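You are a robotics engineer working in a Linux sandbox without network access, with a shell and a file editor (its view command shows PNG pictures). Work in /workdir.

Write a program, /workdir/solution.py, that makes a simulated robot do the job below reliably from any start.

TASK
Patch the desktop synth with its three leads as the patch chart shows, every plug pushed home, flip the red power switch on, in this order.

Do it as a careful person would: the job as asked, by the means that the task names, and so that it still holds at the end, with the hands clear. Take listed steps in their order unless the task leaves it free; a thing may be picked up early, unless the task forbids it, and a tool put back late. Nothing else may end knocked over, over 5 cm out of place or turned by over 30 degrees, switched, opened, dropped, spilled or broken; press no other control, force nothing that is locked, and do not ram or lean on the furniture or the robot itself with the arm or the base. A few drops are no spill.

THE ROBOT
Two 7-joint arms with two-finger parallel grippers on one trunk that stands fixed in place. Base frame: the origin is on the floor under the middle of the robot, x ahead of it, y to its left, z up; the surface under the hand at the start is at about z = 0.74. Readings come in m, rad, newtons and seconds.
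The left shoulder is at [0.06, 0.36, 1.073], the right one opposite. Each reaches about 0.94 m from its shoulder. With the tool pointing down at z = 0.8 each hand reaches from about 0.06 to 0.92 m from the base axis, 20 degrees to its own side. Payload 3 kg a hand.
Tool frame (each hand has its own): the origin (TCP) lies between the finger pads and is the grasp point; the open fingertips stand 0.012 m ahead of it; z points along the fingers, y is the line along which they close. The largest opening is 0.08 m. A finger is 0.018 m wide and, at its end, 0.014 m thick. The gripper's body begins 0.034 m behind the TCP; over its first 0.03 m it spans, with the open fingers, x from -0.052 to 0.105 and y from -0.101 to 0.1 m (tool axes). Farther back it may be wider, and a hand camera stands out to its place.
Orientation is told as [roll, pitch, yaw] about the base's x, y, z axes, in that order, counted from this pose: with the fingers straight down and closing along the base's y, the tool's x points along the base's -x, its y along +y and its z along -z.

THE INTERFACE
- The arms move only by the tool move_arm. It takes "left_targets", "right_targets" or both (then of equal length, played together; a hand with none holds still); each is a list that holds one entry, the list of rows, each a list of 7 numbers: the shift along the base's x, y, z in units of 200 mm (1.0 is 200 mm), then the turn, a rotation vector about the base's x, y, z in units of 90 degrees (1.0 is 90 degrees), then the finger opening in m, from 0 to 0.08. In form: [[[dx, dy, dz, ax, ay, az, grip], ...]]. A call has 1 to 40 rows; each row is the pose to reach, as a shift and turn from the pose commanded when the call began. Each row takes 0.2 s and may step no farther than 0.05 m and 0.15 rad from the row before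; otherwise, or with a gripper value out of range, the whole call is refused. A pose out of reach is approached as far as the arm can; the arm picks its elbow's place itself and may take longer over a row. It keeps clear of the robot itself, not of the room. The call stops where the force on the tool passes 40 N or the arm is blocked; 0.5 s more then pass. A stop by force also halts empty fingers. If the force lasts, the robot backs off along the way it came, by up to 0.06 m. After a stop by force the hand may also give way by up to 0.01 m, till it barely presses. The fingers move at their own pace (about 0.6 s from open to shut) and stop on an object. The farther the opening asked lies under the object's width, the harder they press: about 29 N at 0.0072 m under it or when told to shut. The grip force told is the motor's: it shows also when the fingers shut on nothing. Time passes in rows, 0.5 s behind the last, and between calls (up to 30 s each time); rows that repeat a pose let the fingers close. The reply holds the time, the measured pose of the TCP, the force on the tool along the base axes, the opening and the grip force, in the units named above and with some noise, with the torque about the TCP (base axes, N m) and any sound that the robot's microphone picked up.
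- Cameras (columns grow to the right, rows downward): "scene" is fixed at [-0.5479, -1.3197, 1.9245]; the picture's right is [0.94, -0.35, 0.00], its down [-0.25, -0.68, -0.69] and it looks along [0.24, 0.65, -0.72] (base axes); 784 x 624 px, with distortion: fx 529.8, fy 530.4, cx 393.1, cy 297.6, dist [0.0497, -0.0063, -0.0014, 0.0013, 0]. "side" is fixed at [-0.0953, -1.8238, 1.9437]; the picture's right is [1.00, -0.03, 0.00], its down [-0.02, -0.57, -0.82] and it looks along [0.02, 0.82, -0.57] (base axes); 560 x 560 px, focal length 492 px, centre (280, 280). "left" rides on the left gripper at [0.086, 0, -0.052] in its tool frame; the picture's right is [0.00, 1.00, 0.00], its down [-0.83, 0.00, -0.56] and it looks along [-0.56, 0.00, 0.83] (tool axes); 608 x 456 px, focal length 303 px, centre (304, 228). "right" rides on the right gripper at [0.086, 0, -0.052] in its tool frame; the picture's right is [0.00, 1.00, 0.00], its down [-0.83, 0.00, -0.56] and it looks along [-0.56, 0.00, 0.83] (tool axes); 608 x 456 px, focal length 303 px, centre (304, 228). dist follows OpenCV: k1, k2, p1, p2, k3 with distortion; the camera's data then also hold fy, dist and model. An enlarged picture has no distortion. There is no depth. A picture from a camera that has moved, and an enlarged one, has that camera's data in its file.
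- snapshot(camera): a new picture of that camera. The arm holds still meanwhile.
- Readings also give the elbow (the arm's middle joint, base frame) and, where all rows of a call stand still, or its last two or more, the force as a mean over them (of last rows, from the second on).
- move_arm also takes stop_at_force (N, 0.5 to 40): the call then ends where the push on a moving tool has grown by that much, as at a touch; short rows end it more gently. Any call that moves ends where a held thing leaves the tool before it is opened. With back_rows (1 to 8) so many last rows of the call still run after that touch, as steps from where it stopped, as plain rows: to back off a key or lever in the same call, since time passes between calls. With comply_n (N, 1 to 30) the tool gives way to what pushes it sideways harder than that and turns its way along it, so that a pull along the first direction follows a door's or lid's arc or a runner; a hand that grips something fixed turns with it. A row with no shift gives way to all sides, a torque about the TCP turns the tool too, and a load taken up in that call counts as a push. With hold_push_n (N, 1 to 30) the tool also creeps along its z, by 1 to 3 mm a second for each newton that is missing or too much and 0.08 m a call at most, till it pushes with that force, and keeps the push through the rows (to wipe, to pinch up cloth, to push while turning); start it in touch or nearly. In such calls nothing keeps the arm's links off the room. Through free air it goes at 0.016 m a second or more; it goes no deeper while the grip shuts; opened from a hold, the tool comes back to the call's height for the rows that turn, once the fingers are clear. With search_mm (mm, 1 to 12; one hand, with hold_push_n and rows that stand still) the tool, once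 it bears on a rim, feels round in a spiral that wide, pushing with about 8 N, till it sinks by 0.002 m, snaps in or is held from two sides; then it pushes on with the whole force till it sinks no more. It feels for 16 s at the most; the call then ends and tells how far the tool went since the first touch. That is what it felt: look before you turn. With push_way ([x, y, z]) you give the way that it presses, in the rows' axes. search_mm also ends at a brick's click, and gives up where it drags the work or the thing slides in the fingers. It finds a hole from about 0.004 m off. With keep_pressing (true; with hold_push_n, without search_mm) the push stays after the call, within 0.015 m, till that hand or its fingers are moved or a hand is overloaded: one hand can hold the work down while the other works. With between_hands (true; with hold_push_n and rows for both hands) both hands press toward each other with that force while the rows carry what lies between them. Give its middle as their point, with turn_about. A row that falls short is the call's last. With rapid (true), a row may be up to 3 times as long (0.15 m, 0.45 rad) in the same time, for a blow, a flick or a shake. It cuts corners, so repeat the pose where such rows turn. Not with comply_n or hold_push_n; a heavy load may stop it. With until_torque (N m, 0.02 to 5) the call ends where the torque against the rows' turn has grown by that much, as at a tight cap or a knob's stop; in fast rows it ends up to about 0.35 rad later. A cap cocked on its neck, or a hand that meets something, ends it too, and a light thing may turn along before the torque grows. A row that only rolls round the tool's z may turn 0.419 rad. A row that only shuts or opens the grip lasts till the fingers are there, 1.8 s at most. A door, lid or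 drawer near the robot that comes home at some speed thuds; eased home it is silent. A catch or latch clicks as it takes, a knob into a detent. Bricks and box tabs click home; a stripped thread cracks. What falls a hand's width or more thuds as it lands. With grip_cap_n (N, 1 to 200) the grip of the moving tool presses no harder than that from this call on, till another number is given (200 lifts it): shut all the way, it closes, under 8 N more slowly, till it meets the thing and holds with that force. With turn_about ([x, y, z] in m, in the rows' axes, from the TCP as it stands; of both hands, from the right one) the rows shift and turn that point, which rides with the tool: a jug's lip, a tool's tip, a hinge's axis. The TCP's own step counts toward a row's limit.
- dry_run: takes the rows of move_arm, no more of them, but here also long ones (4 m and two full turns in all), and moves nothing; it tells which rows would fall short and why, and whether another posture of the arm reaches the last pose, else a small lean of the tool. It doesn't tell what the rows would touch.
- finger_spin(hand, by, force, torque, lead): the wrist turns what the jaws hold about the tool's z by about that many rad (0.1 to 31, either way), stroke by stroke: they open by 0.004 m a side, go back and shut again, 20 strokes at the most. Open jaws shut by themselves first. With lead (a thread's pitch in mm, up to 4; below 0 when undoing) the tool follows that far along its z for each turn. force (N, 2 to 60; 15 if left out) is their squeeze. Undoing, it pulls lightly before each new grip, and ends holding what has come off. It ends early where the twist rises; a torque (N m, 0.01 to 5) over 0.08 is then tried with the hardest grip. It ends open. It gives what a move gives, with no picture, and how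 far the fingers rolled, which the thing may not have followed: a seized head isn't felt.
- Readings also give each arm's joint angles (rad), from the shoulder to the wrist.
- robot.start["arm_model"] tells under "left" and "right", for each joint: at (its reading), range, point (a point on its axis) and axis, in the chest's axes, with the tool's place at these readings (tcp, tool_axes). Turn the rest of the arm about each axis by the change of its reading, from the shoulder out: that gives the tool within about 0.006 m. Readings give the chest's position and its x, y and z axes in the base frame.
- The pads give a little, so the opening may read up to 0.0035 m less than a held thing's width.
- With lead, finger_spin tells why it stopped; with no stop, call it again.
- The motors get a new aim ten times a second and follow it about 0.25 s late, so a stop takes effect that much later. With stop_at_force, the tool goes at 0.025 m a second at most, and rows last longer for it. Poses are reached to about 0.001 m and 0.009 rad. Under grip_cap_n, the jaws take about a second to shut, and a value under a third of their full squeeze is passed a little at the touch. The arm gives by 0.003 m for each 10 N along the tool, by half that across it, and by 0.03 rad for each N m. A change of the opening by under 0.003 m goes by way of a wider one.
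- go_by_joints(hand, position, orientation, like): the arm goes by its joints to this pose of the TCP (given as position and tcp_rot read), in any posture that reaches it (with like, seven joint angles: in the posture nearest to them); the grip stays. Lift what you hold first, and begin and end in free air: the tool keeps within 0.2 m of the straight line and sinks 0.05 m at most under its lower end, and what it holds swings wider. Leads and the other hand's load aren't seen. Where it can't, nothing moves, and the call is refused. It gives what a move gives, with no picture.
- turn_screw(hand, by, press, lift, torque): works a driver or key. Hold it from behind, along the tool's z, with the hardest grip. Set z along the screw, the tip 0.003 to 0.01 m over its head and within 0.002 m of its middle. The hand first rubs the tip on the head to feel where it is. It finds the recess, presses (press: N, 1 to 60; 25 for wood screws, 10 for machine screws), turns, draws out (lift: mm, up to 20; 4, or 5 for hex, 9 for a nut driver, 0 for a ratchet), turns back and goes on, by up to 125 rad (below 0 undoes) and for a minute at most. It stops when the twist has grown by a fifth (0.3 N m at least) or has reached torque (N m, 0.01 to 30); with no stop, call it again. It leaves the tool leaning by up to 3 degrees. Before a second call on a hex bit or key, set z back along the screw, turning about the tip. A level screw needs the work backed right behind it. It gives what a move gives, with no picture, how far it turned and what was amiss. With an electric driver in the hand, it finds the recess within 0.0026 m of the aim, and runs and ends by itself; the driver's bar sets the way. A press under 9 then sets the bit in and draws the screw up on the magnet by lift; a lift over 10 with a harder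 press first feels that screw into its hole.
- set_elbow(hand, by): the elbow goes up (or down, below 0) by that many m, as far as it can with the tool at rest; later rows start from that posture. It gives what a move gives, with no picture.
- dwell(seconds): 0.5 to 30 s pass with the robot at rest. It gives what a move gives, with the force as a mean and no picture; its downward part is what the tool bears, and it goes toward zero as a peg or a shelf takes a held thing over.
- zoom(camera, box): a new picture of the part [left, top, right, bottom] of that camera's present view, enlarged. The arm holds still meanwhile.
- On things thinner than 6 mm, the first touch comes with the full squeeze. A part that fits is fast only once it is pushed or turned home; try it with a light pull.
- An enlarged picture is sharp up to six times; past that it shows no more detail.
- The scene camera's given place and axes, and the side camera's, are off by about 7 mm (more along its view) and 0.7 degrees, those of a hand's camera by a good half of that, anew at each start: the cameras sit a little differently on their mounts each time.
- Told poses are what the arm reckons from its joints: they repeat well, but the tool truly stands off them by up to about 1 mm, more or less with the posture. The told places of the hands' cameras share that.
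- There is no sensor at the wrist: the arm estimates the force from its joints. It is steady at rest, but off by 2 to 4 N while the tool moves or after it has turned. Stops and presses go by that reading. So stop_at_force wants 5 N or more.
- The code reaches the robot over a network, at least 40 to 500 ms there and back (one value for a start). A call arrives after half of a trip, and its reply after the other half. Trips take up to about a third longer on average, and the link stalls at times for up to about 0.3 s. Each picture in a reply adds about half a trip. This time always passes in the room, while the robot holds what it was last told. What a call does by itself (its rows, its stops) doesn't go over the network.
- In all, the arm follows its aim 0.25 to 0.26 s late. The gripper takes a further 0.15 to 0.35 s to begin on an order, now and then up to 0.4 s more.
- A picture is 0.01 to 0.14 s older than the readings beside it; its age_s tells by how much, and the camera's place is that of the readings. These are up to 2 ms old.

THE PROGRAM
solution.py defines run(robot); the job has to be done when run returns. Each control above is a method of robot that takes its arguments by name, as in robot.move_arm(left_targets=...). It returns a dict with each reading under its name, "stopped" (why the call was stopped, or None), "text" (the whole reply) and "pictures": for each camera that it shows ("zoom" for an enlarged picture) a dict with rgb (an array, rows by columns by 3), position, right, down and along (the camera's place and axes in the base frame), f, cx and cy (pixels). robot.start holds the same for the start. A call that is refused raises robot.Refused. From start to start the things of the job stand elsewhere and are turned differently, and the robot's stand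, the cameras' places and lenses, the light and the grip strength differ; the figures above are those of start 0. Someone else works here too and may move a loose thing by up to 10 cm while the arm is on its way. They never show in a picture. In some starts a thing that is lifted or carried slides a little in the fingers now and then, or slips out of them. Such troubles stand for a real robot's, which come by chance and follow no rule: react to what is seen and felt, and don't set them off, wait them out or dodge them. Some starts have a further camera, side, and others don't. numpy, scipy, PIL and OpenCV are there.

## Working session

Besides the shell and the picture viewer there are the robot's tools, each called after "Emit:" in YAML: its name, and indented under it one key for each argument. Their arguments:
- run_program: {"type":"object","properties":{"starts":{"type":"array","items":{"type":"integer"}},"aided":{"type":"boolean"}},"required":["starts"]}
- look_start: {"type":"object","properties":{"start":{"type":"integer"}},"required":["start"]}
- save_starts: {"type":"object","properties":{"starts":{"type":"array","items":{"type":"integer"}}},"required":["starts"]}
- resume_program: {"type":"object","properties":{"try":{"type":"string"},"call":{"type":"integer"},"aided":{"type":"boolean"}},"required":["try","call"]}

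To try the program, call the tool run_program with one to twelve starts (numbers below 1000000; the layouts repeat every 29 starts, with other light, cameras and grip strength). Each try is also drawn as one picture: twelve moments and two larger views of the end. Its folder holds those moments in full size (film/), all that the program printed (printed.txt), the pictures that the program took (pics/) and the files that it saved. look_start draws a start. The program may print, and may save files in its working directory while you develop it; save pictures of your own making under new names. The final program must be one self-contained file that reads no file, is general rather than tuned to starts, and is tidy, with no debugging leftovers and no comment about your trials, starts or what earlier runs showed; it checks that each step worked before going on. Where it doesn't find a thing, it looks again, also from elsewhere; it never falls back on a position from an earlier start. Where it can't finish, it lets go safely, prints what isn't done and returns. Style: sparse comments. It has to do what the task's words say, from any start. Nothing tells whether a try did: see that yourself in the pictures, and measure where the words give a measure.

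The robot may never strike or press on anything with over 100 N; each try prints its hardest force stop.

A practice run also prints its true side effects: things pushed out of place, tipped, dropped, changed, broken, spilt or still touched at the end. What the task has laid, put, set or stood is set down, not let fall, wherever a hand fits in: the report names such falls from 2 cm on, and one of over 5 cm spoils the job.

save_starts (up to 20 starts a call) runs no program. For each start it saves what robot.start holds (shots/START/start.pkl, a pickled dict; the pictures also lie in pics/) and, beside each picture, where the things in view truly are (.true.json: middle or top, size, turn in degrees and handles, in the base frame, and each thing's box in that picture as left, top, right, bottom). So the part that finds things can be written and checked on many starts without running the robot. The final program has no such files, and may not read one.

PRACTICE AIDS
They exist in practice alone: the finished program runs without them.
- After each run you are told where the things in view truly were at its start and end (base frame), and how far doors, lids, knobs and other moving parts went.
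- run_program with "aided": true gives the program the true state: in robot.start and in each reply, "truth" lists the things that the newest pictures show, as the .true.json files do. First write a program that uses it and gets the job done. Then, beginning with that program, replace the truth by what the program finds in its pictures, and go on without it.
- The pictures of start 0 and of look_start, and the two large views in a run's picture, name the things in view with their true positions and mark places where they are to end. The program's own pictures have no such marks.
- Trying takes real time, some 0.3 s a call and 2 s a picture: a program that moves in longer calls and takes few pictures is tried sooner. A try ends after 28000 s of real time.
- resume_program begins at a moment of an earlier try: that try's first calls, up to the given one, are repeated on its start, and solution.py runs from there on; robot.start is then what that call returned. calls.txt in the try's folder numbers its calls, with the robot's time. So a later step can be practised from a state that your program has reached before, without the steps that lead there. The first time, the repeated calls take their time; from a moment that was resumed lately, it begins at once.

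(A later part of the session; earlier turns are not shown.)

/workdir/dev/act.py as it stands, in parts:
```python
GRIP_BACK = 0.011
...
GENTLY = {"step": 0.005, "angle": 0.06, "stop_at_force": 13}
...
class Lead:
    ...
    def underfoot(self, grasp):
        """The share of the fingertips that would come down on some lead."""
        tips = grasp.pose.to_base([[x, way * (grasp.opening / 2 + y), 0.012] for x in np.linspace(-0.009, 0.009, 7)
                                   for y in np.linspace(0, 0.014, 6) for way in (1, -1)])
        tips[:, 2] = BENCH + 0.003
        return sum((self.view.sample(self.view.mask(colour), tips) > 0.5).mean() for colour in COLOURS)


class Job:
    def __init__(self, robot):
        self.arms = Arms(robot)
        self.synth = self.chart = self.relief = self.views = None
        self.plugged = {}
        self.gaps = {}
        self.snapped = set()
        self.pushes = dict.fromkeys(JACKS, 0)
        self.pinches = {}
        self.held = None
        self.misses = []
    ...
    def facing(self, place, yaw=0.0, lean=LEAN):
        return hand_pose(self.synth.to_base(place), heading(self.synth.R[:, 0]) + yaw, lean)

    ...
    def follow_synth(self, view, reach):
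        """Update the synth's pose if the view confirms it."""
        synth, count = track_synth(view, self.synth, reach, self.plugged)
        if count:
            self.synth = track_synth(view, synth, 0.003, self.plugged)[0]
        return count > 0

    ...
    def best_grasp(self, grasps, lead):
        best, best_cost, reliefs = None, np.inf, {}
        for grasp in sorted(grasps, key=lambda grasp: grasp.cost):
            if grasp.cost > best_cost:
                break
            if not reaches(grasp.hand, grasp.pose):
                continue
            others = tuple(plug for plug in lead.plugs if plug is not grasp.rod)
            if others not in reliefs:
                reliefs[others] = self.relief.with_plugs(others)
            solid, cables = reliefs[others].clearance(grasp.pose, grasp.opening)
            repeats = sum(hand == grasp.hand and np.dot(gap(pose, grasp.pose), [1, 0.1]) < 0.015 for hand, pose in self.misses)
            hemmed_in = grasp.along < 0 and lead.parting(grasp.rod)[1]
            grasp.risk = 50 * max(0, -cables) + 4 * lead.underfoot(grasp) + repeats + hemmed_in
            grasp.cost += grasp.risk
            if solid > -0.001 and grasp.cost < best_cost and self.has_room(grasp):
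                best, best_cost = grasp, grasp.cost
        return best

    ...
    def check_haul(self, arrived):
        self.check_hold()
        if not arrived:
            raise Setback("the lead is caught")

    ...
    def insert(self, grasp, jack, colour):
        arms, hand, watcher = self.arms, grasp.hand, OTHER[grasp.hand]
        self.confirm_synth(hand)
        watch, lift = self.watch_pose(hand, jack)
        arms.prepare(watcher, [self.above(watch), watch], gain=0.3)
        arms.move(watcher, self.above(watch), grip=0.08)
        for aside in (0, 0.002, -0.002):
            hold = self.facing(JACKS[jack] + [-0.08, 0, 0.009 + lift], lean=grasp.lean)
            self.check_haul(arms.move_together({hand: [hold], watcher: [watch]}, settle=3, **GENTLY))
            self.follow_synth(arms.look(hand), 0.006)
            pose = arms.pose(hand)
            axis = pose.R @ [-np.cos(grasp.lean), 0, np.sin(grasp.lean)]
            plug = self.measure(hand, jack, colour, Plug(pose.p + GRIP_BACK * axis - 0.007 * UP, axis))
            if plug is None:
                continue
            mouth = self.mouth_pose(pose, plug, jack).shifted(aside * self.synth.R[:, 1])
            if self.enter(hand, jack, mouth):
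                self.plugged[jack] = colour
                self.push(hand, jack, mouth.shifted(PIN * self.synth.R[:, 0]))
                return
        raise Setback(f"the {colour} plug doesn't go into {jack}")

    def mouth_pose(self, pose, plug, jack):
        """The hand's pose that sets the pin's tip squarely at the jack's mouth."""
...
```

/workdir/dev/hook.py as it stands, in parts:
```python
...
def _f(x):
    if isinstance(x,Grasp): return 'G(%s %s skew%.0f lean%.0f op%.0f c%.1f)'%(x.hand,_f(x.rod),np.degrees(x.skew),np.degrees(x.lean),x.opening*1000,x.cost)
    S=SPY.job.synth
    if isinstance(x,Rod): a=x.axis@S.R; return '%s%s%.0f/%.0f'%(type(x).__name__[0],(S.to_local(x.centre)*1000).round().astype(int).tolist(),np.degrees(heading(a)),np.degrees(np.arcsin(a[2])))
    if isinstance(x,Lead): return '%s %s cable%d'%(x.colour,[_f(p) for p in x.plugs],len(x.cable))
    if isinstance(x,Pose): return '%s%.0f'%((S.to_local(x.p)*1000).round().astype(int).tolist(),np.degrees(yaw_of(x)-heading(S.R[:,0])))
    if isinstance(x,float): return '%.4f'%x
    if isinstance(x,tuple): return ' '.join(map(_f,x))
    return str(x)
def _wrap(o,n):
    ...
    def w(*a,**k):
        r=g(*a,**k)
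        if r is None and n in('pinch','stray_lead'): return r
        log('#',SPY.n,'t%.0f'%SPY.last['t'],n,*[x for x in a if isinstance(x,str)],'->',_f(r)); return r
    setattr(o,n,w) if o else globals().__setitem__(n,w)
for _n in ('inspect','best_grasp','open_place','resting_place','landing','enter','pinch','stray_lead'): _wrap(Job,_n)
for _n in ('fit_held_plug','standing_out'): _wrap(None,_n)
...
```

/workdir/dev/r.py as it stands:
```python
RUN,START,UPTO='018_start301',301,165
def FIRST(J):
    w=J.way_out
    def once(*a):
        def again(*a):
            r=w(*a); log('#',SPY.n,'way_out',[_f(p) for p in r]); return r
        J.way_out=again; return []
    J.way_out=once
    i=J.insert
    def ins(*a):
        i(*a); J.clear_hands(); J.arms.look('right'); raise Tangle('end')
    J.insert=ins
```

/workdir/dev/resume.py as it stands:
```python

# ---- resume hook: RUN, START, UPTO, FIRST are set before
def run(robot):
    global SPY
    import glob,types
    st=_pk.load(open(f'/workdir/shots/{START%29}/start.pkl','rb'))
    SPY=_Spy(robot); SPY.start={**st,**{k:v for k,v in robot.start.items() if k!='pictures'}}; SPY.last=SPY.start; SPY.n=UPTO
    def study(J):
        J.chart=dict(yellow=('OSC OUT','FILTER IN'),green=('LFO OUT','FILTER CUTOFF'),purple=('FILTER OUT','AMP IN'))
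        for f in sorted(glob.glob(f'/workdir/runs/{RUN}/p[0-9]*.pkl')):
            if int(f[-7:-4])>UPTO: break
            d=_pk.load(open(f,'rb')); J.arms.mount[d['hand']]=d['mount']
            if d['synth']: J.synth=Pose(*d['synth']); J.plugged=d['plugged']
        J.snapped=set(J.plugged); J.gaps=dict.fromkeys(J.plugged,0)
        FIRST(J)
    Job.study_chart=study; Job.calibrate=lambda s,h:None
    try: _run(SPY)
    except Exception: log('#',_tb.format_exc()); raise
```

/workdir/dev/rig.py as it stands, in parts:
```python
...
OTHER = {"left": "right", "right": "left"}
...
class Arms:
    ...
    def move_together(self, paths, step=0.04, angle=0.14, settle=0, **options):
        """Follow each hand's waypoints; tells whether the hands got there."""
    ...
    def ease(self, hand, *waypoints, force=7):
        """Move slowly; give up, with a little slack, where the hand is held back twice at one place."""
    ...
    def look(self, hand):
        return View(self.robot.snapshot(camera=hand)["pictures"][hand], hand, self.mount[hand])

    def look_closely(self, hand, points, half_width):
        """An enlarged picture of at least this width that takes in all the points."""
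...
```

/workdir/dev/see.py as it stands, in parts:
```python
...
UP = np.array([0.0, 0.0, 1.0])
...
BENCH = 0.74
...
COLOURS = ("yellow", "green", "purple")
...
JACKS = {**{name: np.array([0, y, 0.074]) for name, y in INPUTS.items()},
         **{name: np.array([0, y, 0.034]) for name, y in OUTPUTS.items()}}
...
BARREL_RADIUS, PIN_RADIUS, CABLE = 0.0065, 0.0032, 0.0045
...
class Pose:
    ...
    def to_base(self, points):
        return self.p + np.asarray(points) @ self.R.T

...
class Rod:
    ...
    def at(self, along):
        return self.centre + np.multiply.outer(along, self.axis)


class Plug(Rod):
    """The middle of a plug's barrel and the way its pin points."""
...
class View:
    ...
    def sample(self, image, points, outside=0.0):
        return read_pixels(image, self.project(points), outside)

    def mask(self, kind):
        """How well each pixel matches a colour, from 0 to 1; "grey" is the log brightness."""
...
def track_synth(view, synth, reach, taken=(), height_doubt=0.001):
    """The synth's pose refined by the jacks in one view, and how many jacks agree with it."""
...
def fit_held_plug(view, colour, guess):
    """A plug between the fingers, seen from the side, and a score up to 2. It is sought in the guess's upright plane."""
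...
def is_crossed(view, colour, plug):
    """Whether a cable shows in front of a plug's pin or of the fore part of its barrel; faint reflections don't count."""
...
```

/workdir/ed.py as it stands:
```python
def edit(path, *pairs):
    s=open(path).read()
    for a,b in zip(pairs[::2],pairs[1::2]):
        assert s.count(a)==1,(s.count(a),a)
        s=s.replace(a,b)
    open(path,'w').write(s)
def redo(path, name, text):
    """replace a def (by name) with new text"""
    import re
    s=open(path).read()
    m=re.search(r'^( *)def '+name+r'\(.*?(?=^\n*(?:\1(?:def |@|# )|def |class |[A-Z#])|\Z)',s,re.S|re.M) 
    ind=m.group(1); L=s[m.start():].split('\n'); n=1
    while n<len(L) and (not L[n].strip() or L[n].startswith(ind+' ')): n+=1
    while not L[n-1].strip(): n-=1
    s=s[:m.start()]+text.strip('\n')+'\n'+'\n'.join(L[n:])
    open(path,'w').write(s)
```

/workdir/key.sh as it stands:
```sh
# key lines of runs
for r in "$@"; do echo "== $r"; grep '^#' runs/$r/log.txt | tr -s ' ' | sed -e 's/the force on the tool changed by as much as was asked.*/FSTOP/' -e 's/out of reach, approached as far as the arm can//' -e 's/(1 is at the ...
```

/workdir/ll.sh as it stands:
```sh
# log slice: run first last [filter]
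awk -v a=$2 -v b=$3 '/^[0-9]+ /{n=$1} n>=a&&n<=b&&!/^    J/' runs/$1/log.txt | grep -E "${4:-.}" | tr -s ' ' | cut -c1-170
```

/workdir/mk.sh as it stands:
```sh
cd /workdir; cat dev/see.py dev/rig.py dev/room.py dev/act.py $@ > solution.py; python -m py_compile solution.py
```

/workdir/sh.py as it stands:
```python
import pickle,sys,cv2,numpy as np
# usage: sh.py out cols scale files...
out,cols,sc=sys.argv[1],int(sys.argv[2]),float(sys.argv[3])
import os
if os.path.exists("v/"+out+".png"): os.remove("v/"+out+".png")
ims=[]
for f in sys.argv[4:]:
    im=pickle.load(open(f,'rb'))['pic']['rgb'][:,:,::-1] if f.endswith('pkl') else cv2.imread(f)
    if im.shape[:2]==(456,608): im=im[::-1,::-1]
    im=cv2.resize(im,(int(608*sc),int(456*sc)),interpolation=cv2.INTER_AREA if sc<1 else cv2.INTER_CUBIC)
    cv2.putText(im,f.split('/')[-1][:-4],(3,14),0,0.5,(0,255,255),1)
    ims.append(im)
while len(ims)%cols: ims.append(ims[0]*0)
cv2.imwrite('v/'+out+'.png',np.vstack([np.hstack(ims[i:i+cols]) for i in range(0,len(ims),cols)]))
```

View /workdir/v/a.png

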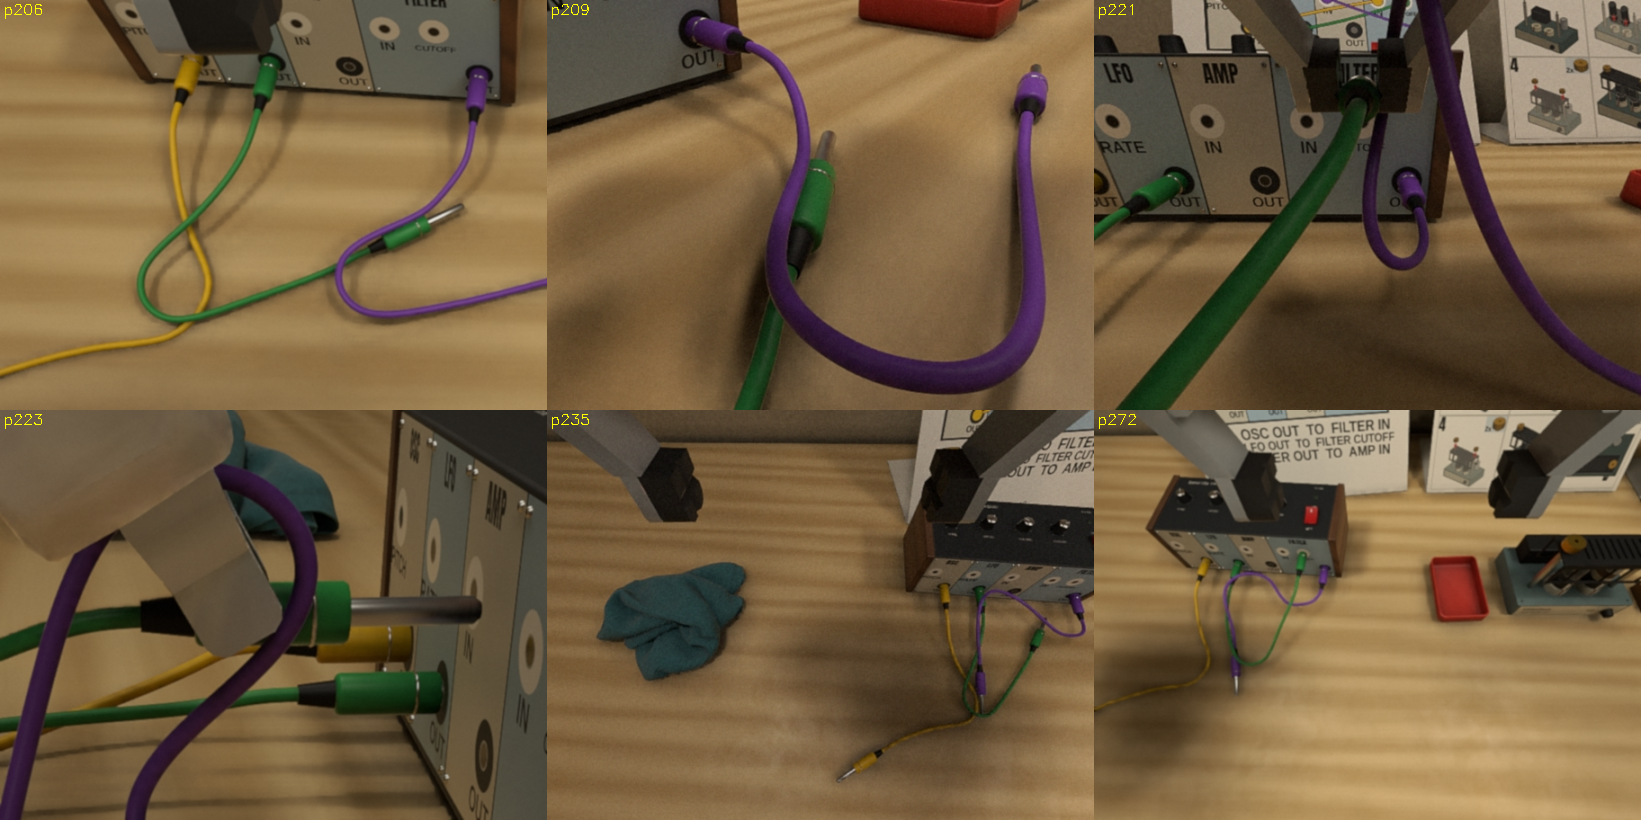

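```bash
cd /workdir && python - <<'E'
from ed import *
redo('dev/act.py','measure','''
    def measure(self, jack, watch, lift):
        """The held plug as the other hand sees it from the side, or None; and whether a cable hangs on it."""
        arms, (grasp, colour) = self.arms, self.held
        hand, watcher = grasp.hand, OTHER[grasp.hand]
        hold = self.facing(JACKS[jack] + [-0.08, 0, 0.009 + lift], lean=grasp.lean)
        self.check_haul(arms.move_together({hand: [hold], watcher: [watch]}, settle=3, **GENTLY))
        self.follow_synth(arms.look(hand), 0.006)
        pose = arms.pose(hand)
        axis = pose.R @ [-np.cos(grasp.lean), 0, np.sin(grasp.lean)]
        guess = Plug(pose.p + GRIP_BACK * axis - 0.007 * UP, axis)
        theirs = track_synth(arms.look(watcher), self.synth, 0.006, self.plugged)[0]
        view = arms.look_closely(watcher, guess.at(0.01), 0.06)
        plug, score = fit_held_plug(view, colour, guess)
        disagreement = self.synth.to_base(JACKS[jack]) - theirs.to_base(JACKS[jack])
        trusted = score > 0.9 and np.linalg.norm(disagreement) < 0.004
        return Plug(plug.centre + UP * disagreement[2], plug.axis) if trusted else None, is_crossed(view, colour, plug)

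    def shed(self, grasp, jack):
        """Tip the plug down, so that a cable slides off its pin."""
        places = ((-0.13, 0.11, 0), (-0.14, 0.1, 1.1), (-0.14, 0.15, 1.1), (-0.11, 0.15, 0))
        self.check_haul(self.arms.ease(grasp.hand, *(self.facing([x, JACKS[jack][1], z], lean=grasp.lean - dip)
                                                     for x, z, dip in places)))
''')
edit('dev/act.py','''            hold = self.facing(JACKS[jack] + [-0.08, 0, 0.009 + lift], lean=grasp.lean)
            self.check_haul(arms.move_together({hand: [hold], watcher: [watch]}, settle=3, **GENTLY))
            self.follow_synth(arms.look(hand), 0.006)
            pose = arms.pose(hand)
            axis = pose.R @ [-np.cos(grasp.lean), 0, np.sin(grasp.lean)]
            plug = self.measure(hand, jack, colour, Plug(pose.p + GRIP_BACK * axis - 0.007 * UP, axis))
            if plug is None:
                continue
            mouth = self.mouth_pose(pose, plug''','''            plug, crossed = self.measure(jack, watch, lift)
            if crossed:
                self.shed(grasp, jack)
                plug, _ = self.measure(jack, watch, lift)
            if plug is None:
                continue
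            mouth = self.mouth_pose(arms.pose(hand), plug''',
'''

class Job:''','''
    def is_shared(self, grasp):
        """Whether another lead would come between the jaws too."""
        mouth = grasp.pose.to_base([[0, y, 0.012] for y in np.arange(-grasp.opening / 2, grasp.opening / 2, 0.001)])
        mouth[:, 2] = BENCH + BARREL_RADIUS
        return any(self.view.sample(self.view.mask(colour), mouth).sum() > 2 for colour in set(COLOURS) - {self.colour})


class Job:''',
'''4 * lead.underfoot(grasp) + repeats''','''4 * lead.underfoot(grasp) + lead.is_shared(grasp) + repeats''')
edit('dev/hook.py',"'pinch','stray_lead'): _wrap","'pinch','stray_lead','shed','way_out'): _wrap","if r is None and n in('pinch','stray_lead')","if not r and n in('pinch','stray_lead','way_out')","isinstance(x,tuple)","isinstance(x,(tuple,list))")
E
sh mk.sh dev/hook.py dev/r.py dev/resume.py
```

```text
(no output)
```

Emit:
resume_program:
  try: "018_start301"
  call: 165

```text
start 301: the program ran to its end; ended at 728 s after 148 calls; force stops 0; side effects: none; picture: runs/021_start301/film.png
truly, at the start (base frame, m): yellow synth lead middle [0.567, -0.229, 0.743]; yellow synth plug middle [0.686, -0.227, 0.747], turned -99.0 degrees; yellow synth plug middle [0.679, -0.269, 0.747], turned -99.0 degrees; green synth lead middle [0.477, -0.017, 0.743]; green synth plug middle [0.526, 0.091, 0.747], turned -35.0 degrees; green synth plug middle [0.561, 0.068, 0.747], turned -35.0 degrees; purple synth lead middle [0.52, 0.211, 0.743]; purple synth plug middle [0.633, 0.25, 0.747], turned -81.0 degrees; purple synth plug middle [0.639, 0.209, 0.747], turned -81.0 degrees; red power switch middle [0.696, -0.123, 0.856], turned to -14.0 degrees (shut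 -14.0, open 14.0); thumb nut middle [0.606, -0.487, 0.892], turned -90.0 degrees; desktop synth tune knob middle [0.738, 0.092, 0.86], turned to -20.0 degrees (shut -140.0, open 140.0); valve guard middle [0.606, -0.555, 0.859], turned -90.0 degrees; desktop synth speed knob middle [0.734, 0.037, 0.86], turned to 40.0 degrees (shut -140.0, open 140.0); valve middle [0.606, -0.529, 0.828], turned -90.0 degrees; thumb nut middle [0.606, -0.623, 0.892], turned -90.0 degrees
truly, at the end (base frame, m): yellow synth lead middle [0.496, 0.102, 0.75]; yellow synth plug middle [0.396, 0.24, 0.747], turned 29.0 degrees; yellow synth plug middle [0.663, 0.083, 0.774], turned -95.0 degrees; green synth lead middle [0.544, -0.031, 0.772]; green synth plug middle [0.657, 0.023, 0.774], turned -95.0 degrees; green synth plug middle [0.648, -0.105, 0.814], turned -94.0 degrees; purple synth lead middle [0.508, -0.088, 0.755]; purple synth plug middle [0.645, -0.135, 0.774], turned -95.0 degrees; purple synth plug middle [0.415, -0.196, 0.747], turned 152.0 degrees; red power switch middle [0.696, -0.123, 0.856], turned to -14.0 degrees (shut -14.0, open 14.0); thumb nut middle [0.606, -0.487, 0.892], turned -90.0 degrees; desktop synth cutoff knob middle [0.725, -0.07, 0.86], turned to 75.0 degrees (shut -140.0, open 140.0); desktop synth tune knob middle [0.738, 0.092, 0.86], turned to -20.0 degrees (shut -140.0, open 140.0); desktop synth speed knob middle [0.734, 0.037, 0.86], turned to 40.0 degrees (shut -140.0, open 140.0); desktop synth volume knob middle [0.729, -0.018, 0.86], turned to -60.0 degrees (shut -140.0, open 140.0); scrap tray middle [0.62, -0.375, 0.754], turned -88.0 degrees
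truly, parts that move: red power switch turns from -14 (shut) to 14 (open) degrees: -14 at the start, -14 to -14 on the way, -14 at the end; desktop synth tune knob turns from -140 (shut) to 140 (open) degrees: -20 at the start, -20 to -20 on the way, -20 at the end; desktop synth speed knob turns from -140 (shut) to 140 (open) degrees: 40 at the start, 40 to 40 on the way, 40 at the end; desktop synth cutoff knob turns from -140 (shut) to 140 (open) degrees: 75 at the start, 75 to 75 on the way, 75 at the end; desktop synth volume knob turns from -140 (shut) to 140 (open) degrees: -60 at the start, -60 to -60 on the way, -60 at the end
Stopped: end
Not done: the purple plug in AMP IN, the yellow plug in FILTER IN, the power switch
```

```bash
cd /workdir && sh key.sh 021_start301 | cut -c1-110; sh ll.sh 021_start301 190 199 | cut -c1-110;  R=runs/021_start301;  python sh.py a 3 0.7 $R/p190.pkl $(grep 'zoom right measure' $R/log.txt | tail -1 | awk -v R=$R '{print R"/p"$1".pkl"}') $(ls $R/p[0-9]*.pkl | tail -1)
```

```text
== 021_start301
169 t423 inspect purple -> purple ['P[-144, -278, 7]-70/0'] cable22
170 t423 inspect yellow -> yellow ['P[-282, 222, 6]123/-0'] cable21
171 t423 inspect green -> green ['P[-129, -88, 7]-55/1'] cable21
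171 t423 best_grasp -> G(left P[-129, -88, 7]-55/1 skew0 lean30 op28 c0.6)
194 t485 shed FILTER CUTOFF -> None
198 t488 fit_held_plug green -> P[-75, -93, 95]0/-17 1.0584391
200 enter<insert !! ["stopped in row 7 (left hand): FSTOP
202 t496 enter left FILTER CUTOFF -> False
210 t514 shed FILTER CUTOFF -> None
216 enter<insert !! ["stopped in row 7 (left hand): FSTOP
218 t526 enter left FILTER CUTOFF -> False
222 t528 fit_held_plug green -> P[-75, -93, 94]0/-7 1.0944055
226 t544 shed FILTER CUTOFF -> None
232 enter<insert !! ["stopped in row 7 (left hand): FSTOP
234 t555 enter left FILTER CUTOFF -> False
234 SETBACK the green plug doesn't go into FILTER CUTOFF insert<ins
234 t555 resting_place green -> [-120, -55, 16]-21
239 put_down !! ["stopped in row 11 (left hand): FSTOP
248 t585 inspect purple -> purple ['P[-146, -231, 7]-78/-0'] cable23
249 t585 inspect yellow -> yellow ['P[-283, 223, 7]123/0'] cable22
250 t585 inspect green -> green ['P[-133, -84, 7]-31/0'] cable23
250 t585 best_grasp -> G(left P[-133, -84, 7]-31/0 skew0 lean30 op28 c0.4)
250 t585 way_out -> [-185, -53, 19]-31
250 way_out ['[-185, -53, 19]-31']
256 straddle<pick !! ["stopped in row 11 (left hand): FSTOP
259 bring<patch !! ["stopped in row 8 (left hand): FSTOP
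261 bring<patch !! ["stopped in row 6 (left hand): FSTOP
262 SETBACK the lead is caught bring<patch
262 t616 resting_place green -> [-120, -25, 16]-14
267 put_down !! ["stopped in row 11 (left hand): FSTOP
275 t644 inspect green -> green ['P[-107, -40, 7]-10/-1'] cable23
275 t644 best_grasp -> G(right P[-107, -40, 7]-10/-1 skew0 lean30 op28 c0.4)
275 way_out []
300 push<insert !! ["stopped in row 7 (right hand): FSTOP
303 push<insert !! ["stopped in row 3 (right hand): FSTOP
306 push<insert !! ['heard: snap', "stopped in row 9 (right hand): FSTOP
190 zoom right measure<insert
# 190 t469 fit_held_plug green -> P[-67, -93, 91]0/0 1.2725997
191 t473 shed<insert l [525.2 -94.7 849.7] [ 0.3 -29.6 -4.7] F [2.0, -0.7, 0.2] w12.1
192 t478 shed<insert l [514.5 -93.4 840.2] [ 0.1 33.4 -5. ] F [1.5, 1.4, 0.1] w12.1
193 t480 shed<insert l [514.3 -93.5 889.7] [ 0. 33.4 -5. ] F [0.8, 1.5, 0.0] w12.1
194 t485 shed<insert l [544.4 -96. 890. ] [ 0.1 -29.9 -4.7] F [-2.2, -2.1, -1.4] w12.2
# 194 t485 shed FILTER CUTOFF -> None
195 t488 measure<insert l [575. -98.5 843.1] [ 0.1 -29.9 -4.7] F [0.6, -0.9, -0.9] w12.2
195 t488 measure<insert r [ 549.2 -287.3 908.4] [ 0.3 -29.9 85. ] F [-0.3, -1.5, -0.9] w80.0
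196 snapshot left measure<insert
197 snapshot right measure<insert
198 zoom right measure<insert
# 198 t488 fit_held_plug green -> P[-75, -93, 95]0/-17 1.0584391
199 t492 enter<insert l [ 592.5 -100.4 820.5] [ 0.2 -46.1 -5.2] F [-0.9, 2.4, 0.6] w12.2
```

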